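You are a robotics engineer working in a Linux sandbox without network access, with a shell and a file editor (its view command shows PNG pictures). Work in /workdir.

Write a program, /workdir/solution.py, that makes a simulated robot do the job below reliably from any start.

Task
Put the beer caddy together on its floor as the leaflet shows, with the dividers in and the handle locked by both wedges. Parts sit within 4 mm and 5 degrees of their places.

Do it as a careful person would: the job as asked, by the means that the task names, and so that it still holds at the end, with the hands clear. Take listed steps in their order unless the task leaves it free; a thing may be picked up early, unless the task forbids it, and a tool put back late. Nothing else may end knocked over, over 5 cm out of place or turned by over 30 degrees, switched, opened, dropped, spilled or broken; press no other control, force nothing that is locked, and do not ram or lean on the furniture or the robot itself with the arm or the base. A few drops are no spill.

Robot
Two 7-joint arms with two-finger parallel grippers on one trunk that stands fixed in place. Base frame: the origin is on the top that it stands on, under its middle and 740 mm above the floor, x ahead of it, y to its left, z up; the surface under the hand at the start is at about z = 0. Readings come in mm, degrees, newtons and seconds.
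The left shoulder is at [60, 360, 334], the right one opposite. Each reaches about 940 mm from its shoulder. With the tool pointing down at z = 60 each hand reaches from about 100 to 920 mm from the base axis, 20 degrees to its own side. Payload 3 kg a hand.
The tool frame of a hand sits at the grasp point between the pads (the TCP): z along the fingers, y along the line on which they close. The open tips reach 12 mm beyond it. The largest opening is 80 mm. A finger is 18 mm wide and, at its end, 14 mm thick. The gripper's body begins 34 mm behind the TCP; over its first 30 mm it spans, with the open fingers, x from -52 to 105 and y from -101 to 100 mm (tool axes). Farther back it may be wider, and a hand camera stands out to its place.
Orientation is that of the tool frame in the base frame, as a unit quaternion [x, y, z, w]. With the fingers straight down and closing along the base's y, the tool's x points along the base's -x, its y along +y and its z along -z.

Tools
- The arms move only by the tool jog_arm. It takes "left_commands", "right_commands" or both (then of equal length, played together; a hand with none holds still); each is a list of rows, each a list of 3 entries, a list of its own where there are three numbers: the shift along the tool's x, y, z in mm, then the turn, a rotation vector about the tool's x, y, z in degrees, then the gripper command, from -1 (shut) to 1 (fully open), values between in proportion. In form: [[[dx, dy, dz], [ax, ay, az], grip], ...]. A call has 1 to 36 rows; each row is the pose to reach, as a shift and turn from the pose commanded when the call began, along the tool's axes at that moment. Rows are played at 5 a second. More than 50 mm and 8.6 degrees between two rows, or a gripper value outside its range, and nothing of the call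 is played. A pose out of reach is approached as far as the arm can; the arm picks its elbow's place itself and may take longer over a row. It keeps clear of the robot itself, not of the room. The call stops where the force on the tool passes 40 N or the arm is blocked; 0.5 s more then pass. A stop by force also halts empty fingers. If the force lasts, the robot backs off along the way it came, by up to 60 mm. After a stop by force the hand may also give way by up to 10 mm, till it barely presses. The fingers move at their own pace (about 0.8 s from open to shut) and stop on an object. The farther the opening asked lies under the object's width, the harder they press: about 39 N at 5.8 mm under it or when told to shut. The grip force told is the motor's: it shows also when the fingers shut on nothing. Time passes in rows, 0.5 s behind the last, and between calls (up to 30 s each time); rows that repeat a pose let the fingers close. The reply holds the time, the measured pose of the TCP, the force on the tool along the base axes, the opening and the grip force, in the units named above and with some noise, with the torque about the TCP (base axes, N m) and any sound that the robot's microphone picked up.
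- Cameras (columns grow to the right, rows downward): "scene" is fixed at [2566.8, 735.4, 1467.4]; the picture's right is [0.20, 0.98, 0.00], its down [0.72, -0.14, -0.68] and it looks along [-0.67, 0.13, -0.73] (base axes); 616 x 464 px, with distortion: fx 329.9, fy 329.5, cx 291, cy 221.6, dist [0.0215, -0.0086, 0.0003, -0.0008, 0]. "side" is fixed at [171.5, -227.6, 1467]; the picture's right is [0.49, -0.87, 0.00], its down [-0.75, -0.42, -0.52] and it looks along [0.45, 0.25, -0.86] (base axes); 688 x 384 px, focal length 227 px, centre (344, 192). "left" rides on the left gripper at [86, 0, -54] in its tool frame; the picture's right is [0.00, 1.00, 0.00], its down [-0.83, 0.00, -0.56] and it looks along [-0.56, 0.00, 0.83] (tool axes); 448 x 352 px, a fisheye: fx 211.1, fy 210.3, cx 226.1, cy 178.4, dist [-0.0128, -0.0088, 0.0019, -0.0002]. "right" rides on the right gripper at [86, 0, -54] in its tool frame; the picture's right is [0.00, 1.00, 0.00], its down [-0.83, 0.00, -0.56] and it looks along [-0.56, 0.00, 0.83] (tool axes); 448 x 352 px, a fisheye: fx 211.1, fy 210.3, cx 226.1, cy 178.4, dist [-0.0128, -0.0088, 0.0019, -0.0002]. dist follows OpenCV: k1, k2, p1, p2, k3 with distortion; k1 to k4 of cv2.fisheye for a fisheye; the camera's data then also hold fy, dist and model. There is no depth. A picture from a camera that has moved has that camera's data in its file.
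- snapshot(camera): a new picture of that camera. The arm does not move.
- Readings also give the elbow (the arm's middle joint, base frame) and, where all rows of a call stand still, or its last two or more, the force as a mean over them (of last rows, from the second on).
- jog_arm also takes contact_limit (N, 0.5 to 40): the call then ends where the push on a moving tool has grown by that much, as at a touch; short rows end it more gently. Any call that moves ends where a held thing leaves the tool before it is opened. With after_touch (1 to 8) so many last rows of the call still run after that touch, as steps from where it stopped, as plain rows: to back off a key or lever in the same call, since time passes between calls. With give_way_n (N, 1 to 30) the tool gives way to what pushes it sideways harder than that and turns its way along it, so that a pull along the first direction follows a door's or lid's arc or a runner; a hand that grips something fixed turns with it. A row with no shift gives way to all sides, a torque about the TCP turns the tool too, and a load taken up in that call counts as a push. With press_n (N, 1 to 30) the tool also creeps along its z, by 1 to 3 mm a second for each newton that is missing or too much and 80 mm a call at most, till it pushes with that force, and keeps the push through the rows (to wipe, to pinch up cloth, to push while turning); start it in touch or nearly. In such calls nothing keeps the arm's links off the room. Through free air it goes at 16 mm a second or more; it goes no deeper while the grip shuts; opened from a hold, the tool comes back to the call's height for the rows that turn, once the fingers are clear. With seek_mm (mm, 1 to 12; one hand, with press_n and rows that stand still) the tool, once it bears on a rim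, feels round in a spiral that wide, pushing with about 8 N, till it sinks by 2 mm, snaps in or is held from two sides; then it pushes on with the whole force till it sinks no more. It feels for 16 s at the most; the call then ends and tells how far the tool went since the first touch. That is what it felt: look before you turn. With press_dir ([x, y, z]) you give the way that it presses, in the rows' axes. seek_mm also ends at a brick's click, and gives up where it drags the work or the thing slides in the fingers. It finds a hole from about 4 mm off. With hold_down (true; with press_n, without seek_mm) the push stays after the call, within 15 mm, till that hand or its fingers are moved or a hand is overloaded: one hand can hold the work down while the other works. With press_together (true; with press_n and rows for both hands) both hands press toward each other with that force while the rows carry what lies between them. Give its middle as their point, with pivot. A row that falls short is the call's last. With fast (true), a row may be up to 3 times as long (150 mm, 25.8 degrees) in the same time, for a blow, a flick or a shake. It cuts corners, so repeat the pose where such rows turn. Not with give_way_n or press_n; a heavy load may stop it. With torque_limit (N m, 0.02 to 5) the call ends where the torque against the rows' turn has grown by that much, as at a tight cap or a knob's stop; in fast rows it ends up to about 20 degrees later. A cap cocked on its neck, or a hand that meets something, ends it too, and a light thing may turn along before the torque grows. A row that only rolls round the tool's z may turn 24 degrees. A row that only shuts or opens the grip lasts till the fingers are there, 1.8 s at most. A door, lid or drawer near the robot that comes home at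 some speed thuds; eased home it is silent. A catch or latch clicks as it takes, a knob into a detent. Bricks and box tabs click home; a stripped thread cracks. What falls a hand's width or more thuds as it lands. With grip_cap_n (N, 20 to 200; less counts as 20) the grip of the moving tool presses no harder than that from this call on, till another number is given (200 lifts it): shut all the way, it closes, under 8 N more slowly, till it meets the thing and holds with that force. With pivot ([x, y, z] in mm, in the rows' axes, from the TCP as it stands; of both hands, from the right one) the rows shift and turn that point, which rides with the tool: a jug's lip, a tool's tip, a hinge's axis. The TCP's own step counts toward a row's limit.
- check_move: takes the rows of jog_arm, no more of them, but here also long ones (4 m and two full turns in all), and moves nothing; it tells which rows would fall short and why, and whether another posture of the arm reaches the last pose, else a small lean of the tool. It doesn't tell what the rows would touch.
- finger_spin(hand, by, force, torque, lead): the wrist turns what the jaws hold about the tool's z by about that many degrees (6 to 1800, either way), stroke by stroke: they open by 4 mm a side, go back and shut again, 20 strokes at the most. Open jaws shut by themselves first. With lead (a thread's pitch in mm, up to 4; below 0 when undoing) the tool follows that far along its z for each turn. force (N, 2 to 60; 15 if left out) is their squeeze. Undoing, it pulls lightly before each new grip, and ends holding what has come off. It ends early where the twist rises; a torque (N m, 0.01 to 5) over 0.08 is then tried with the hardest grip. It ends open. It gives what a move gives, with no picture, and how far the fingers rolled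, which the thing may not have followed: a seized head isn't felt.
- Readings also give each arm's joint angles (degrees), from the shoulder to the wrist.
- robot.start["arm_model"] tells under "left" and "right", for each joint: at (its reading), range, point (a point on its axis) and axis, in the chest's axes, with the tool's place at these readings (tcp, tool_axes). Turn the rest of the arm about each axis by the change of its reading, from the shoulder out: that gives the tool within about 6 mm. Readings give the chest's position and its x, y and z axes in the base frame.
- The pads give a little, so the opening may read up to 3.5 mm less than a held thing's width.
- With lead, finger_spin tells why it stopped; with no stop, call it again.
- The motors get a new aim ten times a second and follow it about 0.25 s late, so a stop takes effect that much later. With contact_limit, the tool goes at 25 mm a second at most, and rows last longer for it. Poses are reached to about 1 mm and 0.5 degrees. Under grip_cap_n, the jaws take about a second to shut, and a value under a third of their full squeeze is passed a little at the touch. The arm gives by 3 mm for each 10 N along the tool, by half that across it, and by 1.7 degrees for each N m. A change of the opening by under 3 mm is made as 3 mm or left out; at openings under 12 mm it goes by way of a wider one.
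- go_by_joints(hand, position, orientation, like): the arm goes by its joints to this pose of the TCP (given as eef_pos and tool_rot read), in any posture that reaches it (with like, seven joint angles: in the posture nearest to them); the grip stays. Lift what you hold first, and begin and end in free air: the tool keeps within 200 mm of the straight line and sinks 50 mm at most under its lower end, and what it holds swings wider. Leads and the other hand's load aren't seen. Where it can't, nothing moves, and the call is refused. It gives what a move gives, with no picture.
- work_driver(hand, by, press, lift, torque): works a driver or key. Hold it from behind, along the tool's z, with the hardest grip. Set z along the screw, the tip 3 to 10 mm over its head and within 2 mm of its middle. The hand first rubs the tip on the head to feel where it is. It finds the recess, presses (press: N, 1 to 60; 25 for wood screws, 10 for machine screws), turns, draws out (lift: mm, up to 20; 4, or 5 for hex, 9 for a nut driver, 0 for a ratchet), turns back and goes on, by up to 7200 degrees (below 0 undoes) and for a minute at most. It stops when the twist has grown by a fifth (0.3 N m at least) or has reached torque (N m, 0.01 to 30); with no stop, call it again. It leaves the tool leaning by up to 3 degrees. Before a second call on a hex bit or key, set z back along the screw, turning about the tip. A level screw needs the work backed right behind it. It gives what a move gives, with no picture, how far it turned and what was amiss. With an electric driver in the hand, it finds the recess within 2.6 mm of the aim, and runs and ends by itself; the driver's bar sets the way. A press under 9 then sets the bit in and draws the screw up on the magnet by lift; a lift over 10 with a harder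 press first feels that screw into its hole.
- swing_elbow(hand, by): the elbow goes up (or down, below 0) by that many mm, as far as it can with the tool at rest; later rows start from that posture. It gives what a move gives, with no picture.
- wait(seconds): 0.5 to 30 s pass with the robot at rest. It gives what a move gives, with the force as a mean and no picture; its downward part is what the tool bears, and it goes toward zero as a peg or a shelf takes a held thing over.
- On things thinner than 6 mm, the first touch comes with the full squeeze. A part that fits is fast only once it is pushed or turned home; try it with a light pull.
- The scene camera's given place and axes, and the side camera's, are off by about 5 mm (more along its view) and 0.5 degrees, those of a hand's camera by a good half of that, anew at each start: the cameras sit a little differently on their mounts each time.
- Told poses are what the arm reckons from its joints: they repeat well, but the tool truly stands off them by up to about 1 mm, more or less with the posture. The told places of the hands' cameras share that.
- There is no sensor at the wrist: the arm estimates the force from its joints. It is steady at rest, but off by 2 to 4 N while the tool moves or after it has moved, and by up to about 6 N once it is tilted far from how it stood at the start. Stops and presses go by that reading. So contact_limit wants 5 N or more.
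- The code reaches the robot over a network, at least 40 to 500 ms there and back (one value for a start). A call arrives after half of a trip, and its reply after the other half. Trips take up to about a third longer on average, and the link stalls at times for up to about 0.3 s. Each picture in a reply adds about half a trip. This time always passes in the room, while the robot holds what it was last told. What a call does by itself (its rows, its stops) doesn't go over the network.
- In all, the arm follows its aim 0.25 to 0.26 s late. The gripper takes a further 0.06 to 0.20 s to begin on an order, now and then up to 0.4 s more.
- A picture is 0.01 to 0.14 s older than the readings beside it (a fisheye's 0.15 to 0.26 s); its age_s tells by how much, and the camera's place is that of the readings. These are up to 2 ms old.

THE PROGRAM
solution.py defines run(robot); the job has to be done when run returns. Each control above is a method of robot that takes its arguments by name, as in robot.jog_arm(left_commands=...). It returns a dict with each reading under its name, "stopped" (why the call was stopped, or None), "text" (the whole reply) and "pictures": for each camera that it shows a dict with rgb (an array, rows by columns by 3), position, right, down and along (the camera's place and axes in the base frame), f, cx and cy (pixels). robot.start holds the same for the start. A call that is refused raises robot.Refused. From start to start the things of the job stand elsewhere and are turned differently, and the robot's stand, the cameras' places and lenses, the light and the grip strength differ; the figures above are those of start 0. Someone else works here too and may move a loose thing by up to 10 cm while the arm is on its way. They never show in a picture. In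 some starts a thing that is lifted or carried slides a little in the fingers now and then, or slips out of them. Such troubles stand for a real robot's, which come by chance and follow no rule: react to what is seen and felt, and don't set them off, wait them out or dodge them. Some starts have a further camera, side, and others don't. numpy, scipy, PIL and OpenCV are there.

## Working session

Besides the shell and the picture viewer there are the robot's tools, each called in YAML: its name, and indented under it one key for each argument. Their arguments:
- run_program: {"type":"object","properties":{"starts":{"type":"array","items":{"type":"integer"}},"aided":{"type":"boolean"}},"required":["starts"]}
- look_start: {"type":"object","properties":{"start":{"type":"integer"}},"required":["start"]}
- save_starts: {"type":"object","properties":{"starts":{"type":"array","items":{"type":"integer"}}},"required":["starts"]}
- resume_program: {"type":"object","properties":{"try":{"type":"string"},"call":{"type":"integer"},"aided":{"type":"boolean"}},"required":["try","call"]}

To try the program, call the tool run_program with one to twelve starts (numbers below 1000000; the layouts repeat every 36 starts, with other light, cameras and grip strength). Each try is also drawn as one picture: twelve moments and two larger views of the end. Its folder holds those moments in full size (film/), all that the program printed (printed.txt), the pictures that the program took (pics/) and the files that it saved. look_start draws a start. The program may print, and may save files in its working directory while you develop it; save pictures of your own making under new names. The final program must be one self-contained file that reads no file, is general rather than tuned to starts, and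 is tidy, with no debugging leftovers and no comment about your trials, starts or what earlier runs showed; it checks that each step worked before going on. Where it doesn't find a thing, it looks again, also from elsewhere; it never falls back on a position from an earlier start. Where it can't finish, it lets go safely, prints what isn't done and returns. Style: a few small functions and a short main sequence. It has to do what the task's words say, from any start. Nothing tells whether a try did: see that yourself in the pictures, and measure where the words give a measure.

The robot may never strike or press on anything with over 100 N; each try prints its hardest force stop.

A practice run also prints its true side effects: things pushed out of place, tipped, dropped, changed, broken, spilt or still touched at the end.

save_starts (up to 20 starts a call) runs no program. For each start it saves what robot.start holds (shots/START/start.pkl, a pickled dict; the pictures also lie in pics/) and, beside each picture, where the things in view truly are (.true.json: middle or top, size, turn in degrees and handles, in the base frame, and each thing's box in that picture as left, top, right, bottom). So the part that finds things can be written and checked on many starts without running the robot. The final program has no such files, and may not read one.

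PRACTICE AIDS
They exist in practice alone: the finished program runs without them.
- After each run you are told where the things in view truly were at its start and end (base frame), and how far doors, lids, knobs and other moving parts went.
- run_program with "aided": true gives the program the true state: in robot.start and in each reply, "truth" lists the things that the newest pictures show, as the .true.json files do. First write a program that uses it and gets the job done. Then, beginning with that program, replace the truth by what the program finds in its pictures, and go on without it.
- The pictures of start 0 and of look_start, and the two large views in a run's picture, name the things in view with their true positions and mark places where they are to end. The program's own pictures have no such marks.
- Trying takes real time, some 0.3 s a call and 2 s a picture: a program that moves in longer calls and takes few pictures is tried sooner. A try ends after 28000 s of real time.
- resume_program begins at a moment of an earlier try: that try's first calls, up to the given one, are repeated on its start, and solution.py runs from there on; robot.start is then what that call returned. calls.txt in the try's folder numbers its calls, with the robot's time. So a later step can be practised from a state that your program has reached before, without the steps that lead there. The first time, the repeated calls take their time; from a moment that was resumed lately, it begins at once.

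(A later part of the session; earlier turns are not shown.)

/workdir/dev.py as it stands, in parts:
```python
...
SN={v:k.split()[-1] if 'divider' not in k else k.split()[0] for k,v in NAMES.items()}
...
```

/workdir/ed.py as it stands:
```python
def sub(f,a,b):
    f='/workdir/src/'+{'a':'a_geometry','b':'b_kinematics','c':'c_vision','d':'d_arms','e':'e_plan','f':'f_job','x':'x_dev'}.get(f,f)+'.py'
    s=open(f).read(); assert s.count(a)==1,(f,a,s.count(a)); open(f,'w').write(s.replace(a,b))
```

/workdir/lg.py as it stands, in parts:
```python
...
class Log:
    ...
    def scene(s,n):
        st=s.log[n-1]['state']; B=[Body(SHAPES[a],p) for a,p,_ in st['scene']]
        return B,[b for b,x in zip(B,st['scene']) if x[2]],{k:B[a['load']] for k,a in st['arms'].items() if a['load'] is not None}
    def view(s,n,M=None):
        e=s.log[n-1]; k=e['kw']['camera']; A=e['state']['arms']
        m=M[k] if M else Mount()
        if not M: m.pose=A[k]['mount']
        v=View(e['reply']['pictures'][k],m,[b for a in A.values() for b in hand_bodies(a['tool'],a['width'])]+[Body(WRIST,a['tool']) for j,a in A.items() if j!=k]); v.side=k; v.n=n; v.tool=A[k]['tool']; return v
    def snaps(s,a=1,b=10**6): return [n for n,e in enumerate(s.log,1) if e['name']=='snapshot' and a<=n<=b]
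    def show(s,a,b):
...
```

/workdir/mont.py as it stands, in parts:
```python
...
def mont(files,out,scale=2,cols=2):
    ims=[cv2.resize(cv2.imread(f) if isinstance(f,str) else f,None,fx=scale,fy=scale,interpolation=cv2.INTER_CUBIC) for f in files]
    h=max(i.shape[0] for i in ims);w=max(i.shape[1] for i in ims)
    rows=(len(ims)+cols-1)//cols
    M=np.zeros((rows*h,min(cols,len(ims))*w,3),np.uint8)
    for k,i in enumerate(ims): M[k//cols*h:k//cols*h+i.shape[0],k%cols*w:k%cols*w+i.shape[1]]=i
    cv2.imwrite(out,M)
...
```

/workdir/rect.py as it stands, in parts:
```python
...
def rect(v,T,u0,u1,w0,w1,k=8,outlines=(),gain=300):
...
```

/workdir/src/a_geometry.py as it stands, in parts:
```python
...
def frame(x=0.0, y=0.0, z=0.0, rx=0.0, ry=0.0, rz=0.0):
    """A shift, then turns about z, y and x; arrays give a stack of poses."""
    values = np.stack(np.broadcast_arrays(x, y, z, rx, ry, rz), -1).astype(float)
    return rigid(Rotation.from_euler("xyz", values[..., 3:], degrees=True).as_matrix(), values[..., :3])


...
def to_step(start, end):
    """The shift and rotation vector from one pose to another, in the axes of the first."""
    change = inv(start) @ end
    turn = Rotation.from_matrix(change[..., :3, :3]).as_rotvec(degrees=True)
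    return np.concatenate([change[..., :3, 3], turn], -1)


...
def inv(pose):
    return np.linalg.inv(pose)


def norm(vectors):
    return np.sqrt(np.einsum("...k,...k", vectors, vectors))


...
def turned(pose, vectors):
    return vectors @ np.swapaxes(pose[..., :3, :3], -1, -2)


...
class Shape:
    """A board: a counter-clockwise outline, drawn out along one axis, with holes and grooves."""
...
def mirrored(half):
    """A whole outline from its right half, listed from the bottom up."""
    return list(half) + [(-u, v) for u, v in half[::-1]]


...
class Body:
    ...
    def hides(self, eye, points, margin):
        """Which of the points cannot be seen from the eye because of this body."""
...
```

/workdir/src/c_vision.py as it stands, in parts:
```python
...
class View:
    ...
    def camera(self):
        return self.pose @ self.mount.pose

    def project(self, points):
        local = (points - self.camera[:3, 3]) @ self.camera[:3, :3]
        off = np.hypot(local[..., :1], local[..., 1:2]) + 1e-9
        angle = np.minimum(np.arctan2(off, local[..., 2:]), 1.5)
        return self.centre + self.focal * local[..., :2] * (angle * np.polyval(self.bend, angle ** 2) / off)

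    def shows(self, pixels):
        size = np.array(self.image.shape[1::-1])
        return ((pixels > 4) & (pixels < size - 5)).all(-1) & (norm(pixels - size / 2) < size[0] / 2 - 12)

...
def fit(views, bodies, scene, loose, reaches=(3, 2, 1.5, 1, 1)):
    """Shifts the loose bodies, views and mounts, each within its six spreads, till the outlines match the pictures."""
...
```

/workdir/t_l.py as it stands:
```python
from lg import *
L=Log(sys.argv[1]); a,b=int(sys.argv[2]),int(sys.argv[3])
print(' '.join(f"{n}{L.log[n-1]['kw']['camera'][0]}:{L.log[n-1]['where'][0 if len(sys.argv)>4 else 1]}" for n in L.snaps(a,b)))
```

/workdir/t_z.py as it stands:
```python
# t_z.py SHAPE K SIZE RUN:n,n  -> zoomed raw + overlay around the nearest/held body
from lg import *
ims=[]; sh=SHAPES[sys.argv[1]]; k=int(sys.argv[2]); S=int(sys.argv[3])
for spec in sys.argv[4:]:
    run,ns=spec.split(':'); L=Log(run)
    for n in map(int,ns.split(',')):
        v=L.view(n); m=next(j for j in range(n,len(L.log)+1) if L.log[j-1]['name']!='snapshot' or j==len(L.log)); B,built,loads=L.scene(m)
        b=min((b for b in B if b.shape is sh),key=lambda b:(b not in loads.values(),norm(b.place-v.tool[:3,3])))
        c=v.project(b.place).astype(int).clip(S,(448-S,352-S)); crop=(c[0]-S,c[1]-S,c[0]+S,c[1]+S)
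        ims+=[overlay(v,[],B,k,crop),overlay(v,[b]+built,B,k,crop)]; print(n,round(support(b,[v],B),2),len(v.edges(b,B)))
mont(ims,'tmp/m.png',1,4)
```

View /workdir/tmp/m.png

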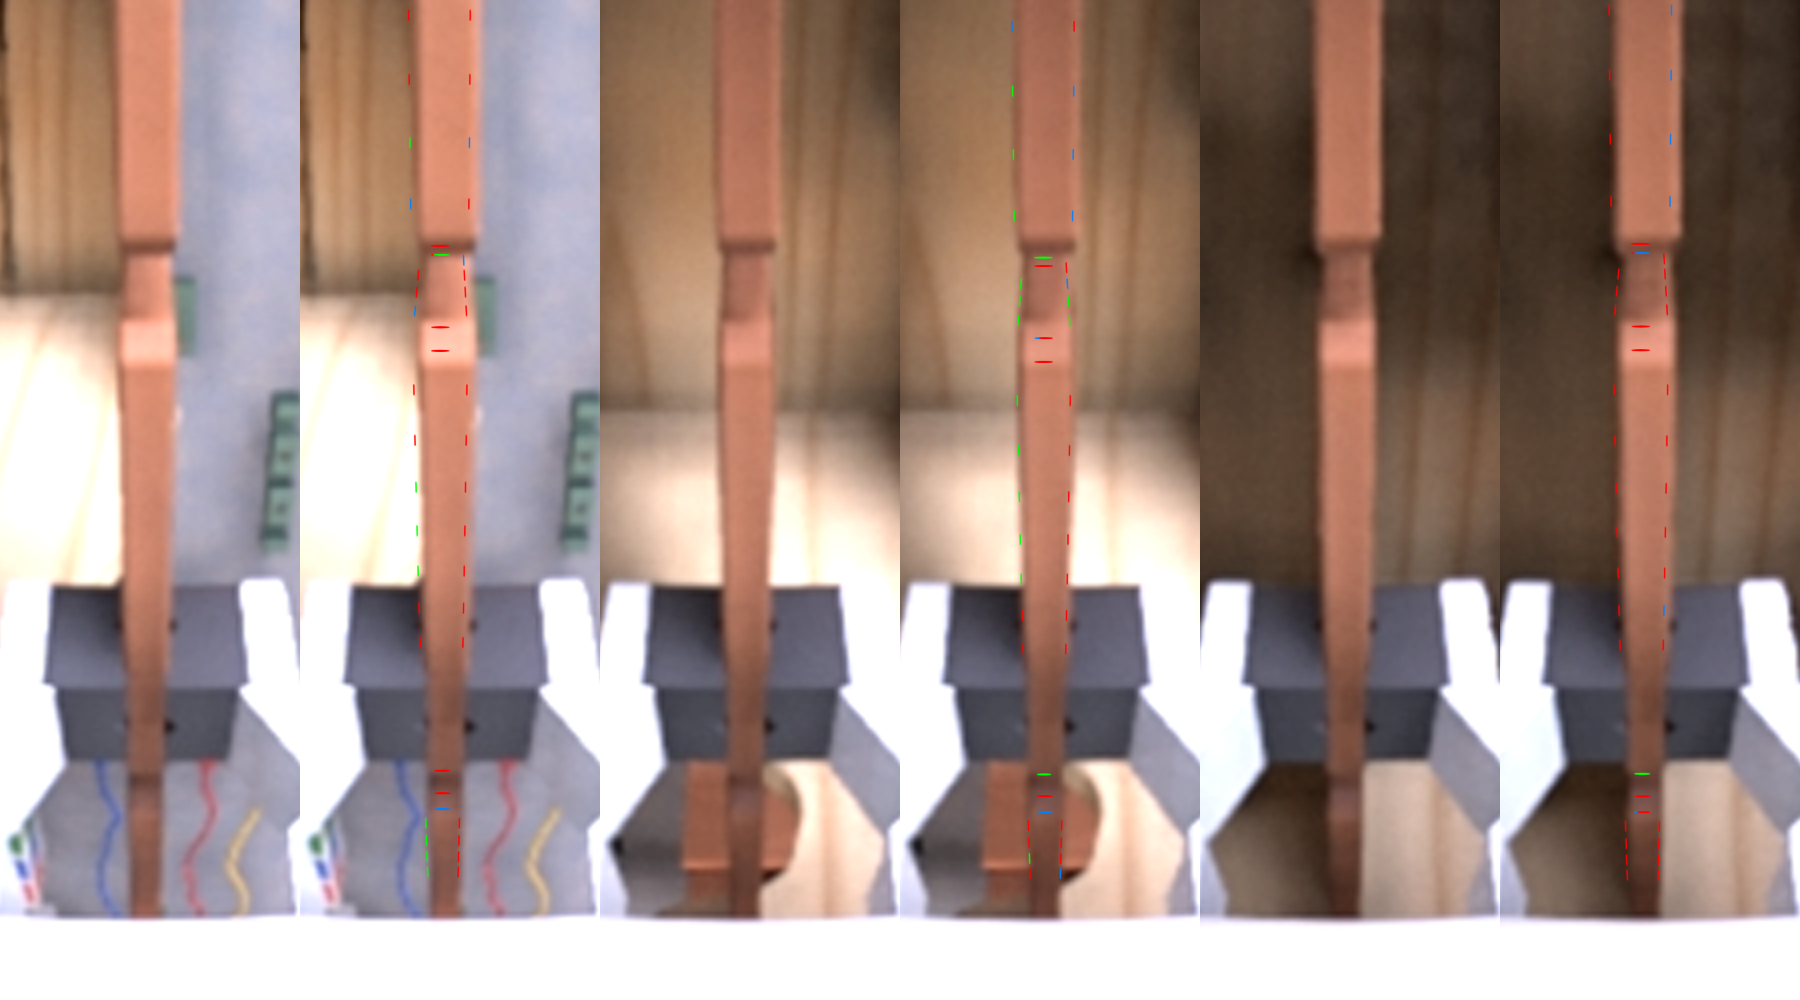

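```bash
cd /workdir && cat > t_e.py <<'EOF'
from lg import *
def streak(v,body,tool):
    eye=v.camera[:3,3]
    a=np.radians(np.arange(-80,12,0.15)); d=turned(tool,np.c_[np.sin(a),0*a,np.cos(a)])
    pts=eye+300*d
    on=body.hides(eye,pts,-1)
    # mid-plane pixels
    c=inv(tool)@np.r_[eye,1]; base=(tool@(c[0],0,c[2],1))[:3]
    px=v.project(base+80*d).astype(np.float32)
    prof=np.mean([cv2.remap(v.image,(px+(k,0)).astype(np.float32)[None],None,cv2.INTER_LINEAR)[0] for k in(-2,-1,0,1,2)],0).sum(1)
    g=gaussian_filter1d(np.log(prof+.01),2,order=1); g=g-gaussian_filter1d(g,12)
    return g,on&v.shows(px)&(px[:,1]<315)
for run in sys.argv[1:]:
    L=Log(run); last=None; out={}
    for n in L.snaps():
        e=L.log[n-1]
        if 'measure' not in e['where']: continue
        k=e['kw']['camera']; A=e['state']['arms'][k]
        if A['load'] is None: continue
        v=L.view(n); B,built,loads=L.scene(n); b=loads[k]
        g,on=streak(v,b,A['tool'])
        m=next(j for j in range(n,len(L.log)+1) if L.log[j-1]['name']!='snapshot'); g2=L.log[m-1]['state']['arms'][k]['grip']
        ch=min((to_step(A['grip'],g2@t) for t in b.shape.twins),key=lambda s:norm(s[3:]))
        if last and last[0]==(k,A['load']):
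            o=on&last[2]; c=g[o]@last[1][o]/(norm(g[o])*norm(last[1][o])+1e-9)
            out.setdefault(SN[b.shape],[]).append(f'{n}:{c:.2f}({ch[0]:.0f},{ch[2]:.0f},{ch[4]:.0f})'.replace('-0','0').replace('(0,0,0)',''))
        last=((k,A['load']),g,on)
    print(run)
    for k,v in out.items(): print('  ',k,' '.join(v))
EOF
python t_e.py 019_start16 019_start17
```

```text
019_start16
   bar 71:0.95
   panel 94:0.90 99:0.96(0,-1,0) 104:0.31 129:0.99(0,1,0) 134:0.98(0,-1,0) 139:0.98
   slat 168:0.98 173:0.48 178:0.83 183:0.85 231:0.96(-1,0,0) 236:0.99 241:0.99 246:0.97(0,-1,0) 293:0.97(1,0,0) 298:0.25 303:0.87 308:0.84 348:0.98(-1,0,0) 353:0.99(-2,1,0) 358:0.99(-4,0,0) 363:0.80(1,1,0) 405:0.64(1,0,-1) 410:0.66(1,0,0) 415:0.89(0,0,-1) 420:0.81 466:0.99 471:0.99 476:0.99(-1,0,0) 481:0.97
   long 507:0.95(-1,0,-1) 512:0.94(0,1,0) 517:0.93(0,3,0) 523:0.95(0,1,0) 529:0.95(0,0,1) 535:0.98(0,0,2) 541:0.98 547:0.96(-1,1,1) 553:0.97(2,-1,-1) 559:0.96(-2,1,0) 565:0.94(1,0,0) 571:0.95(-1,0,0) 584:0.15(3,-6,-4) 591:0.02(-1,0,0) 596:0.94(-1,1,0) 601:0.94(0,-1,0) 606:0.97(-4,1,2) 612:0.98(-2,0,3) 618:0.77(-1,0,1) 624:0.59(-2,0,2) 630:0.53(-1,1,2) 636:0.09(-3,2,-2) 642:0.90(-2,1,-1) 648:0.93(-1,0,0) 654:0.98 660:0.78(1,0,-1) 673:0.03(13,-3,-1) 678:0.65(-1,0,0) 723:0.96(1,0,0) 728:0.94(0,2,0) 733:0.97(0,-1,0) 738:0.94
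019_start17
   bar 68:0.76(0,-1,0) 922:0.99 927:1.00(-2,0,0) 933:0.93(2,-1,0) 938:0.75(1,0,0) 943:0.11
   panel 91:0.64 96:0.98(1,0,0) 101:0.72(1,0,0) 126:0.91 131:0.97(0,-1,0) 136:0.98
   slat 165:0.83(1,0,0) 170:0.04(-1,0,0) 175:0.48(0,1,0) 180:0.26(0,0,-1) 223:0.82(-1,1,-1) 228:0.83 233:0.85(-1,0,0) 238:0.57(1,0,0) 285:0.91 290:0.14 295:0.57 300:0.43 343:0.98 348:0.93 353:0.97 358:0.21(-1,-1,0) 404:0.97 409:0.63 414:0.79 419:0.63(-1,0,0) 462:0.97(-2,0,0) 467:0.97(-1,0,0) 472:0.98 477:0.96(1,0,0)
   long 503:0.73 508:0.78(0,2,0) 513:0.90(0,2,-1) 519:0.93 525:0.91 531:0.97(0,-1,-1) 537:0.94 543:0.97(1,0,-1) 549:0.90(0,-1,0) 555:0.96(0,1,-1) 561:0.84 567:0.88 580:0.44(1,-3,0) 618:0.76 623:0.92(-2,1,1) 628:0.91(-3,0,3) 634:0.44(-2,1,2) 640:0.24(-2,1,2) 646:0.15(2,1,-1) 652:0.89(0,1,0) 658:0.85(1,0,1) 664:0.87 669:0.91(-2,1,2) 675:0.01(0,-2,2) 681:0.70(-1,-2,1) 687:0.00(-2,2,1) 699:0.00(-10,-2,10) 705:0.00(1,1,0) 753:0.72 758:0.90(1,1,-1) 763:0.94(0,1,0) 768:0.88(0,1,0) 774:0.95 780:0.96(0,0,-1) 786:0.70(1,-1,0)
   short 813:0.93 818:0.93(-1,0,-1) 823:0.93(0,0,-1) 828:0.91(0,0,-4) 834:0.90(1,1,2) 840:0.94(0,-1,3) 879:0.00 884:0.40(0,1,-1) 889:0.37(0,-1,1) 894:0.07(-1,0,0)
   wedge 1004:0.74(-1,0,0) 1009:0.93 1015:0.97 1021:0.97 1027:0.33(1,-1,0) 1032:0.13 1068:0.91(1,-1,0) 1073:0.83 1078:0.57
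```

```bash
cd /workdir && cp -r src tmp/src_ctx6 && python - <<'EOF'
from ed import sub
sub('a','''LONG = Shape(mirrored([(95.5, -48), (97.5, -46), (97.5, 46), (95.5, 48), (38.5, 48), (36.9, 46), (36.9, 3),
                       (31.1, 3), (31.1, 46), (29.5, 48)]), 5)''','''LONG = Shape(mirrored([(95.5, -48), (97.5, -46), (97.5, 46), (95.5, 48), (39.9, 48), (36.9, 45), (36.9, 3),
                       (31.1, 3), (31.1, 45), (28.1, 48)]), 5)''')
EOF
python t_l.py 019_start17 795 895; python t_l.py 019_start17 485 505; python t_z.py SHORT 4 56 019_start17:809,814,824,829,875,880,890,895
```

```text
798r:place 808r:measure 809l:measure 813r:measure 814l:measure 818r:measure 819l:measure 823r:measure 824l:measure 828r:measure 829l:measure 834r:measure 835l:measure 840r:measure 841l:measure 846r:check 847l:check 851r:place 860r:measure 861l:measure 874l:measure 875r:measure 879l:measure 880r:measure 884l:measure 885r:measure 889l:measure 890r:measure 894l:measure 895r:measure
488l:place 498l:measure 499r:measure 503l:measure 504r:measure
809 0.63 113
814 0.54 108
824 0.48 85
829 0.5 64
875 0.32 113
880 0.21 107
890 0.21 83
895 0.45 52
```

View /workdir/tmp/m.png

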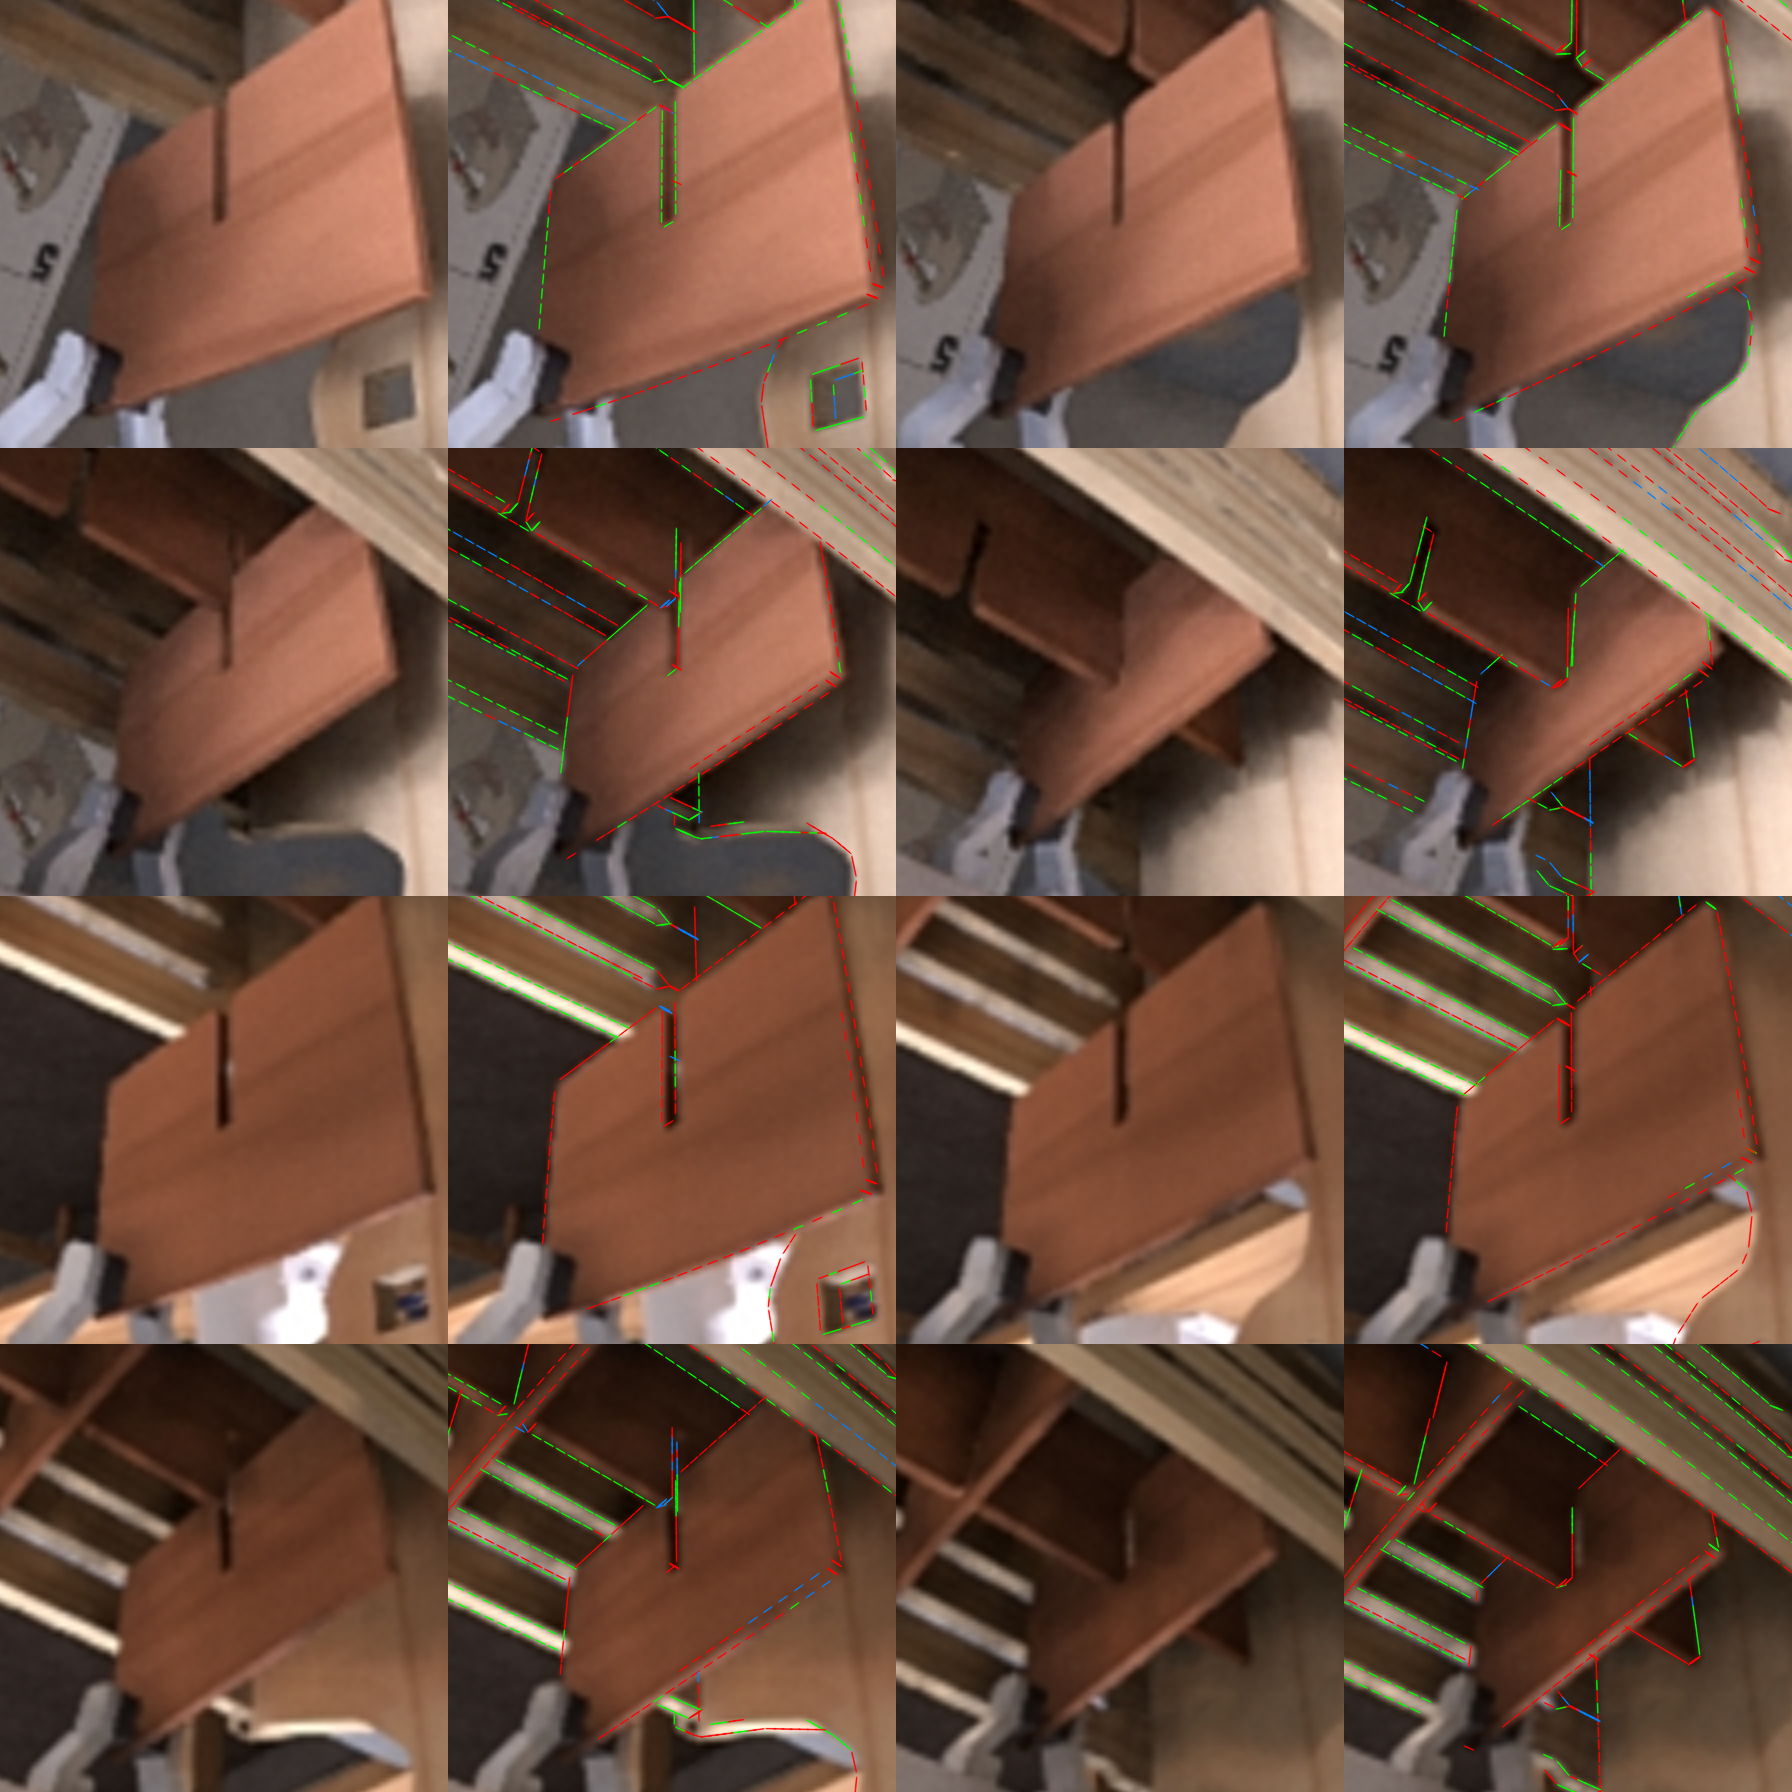

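```bash
cd /workdir && cat rect.py; python t_z.py LONG 3 75 019_start17:499,504 019_start16:503,508
```

```text
from lg import *
def rect(v,T,u0,u1,w0,w1,k=8,outlines=(),gain=300):
    u,w=np.meshgrid(np.arange(u0,u1,1/k),np.arange(w1,w0,-1/k))
    px=v.project(placed(T,np.stack([u,0*u,w],-1))).astype(np.float32)
    im=(np.sqrt(cv2.remap(v.image,px,None,cv2.INTER_CUBIC).clip(0))*gain).clip(0,255).astype(np.uint8)[...,::-1].copy()
    for a in range(u0,u1,5):
        for b in range(w0,w1,5): cv2.circle(im,((a-u0)*k,(w1-b)*k),2 if a%20==0 or b==0 else 1,(255,0,0),-1)
    for o in outlines: cv2.polylines(im,[np.int32([((a-u0)*k,(w1-b)*k) for a,b in o])],True,(0,255,0),1)
    return im
499 0.84 72
504 0.66 126
503 0.83 56
508 0.76 117
```

```bash
cd /workdir && python - <<'EOF'
from rect import *
ims=[]
for run,n in (('019_start17',499),('019_start17',504),('019_start16',503),('019_start16',508),('019_start19',None),('019_start62',None)):
    L=Log(run)
    if n is None: n=[m for m in L.snaps(L.marks[8][0]+3) if 'measure' in L.log[m-1]['where']][3]
    v=L.view(n); B,built,loads=L.scene(n+1); b=list(loads.values())[0]
    fit([v],[b],B,{b:(1,.3,1,.1,.5,.1)},(1.5,1,1))
    ims.append(rect(v,b.pose@frame(y=2.5*np.sign((inv(b.pose)@v.camera)[1,3])),-110,110,-60,60,4,[]))
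mont(ims,'tmp/m.png',.9,2)
EOF
```

```text
(no output)
```

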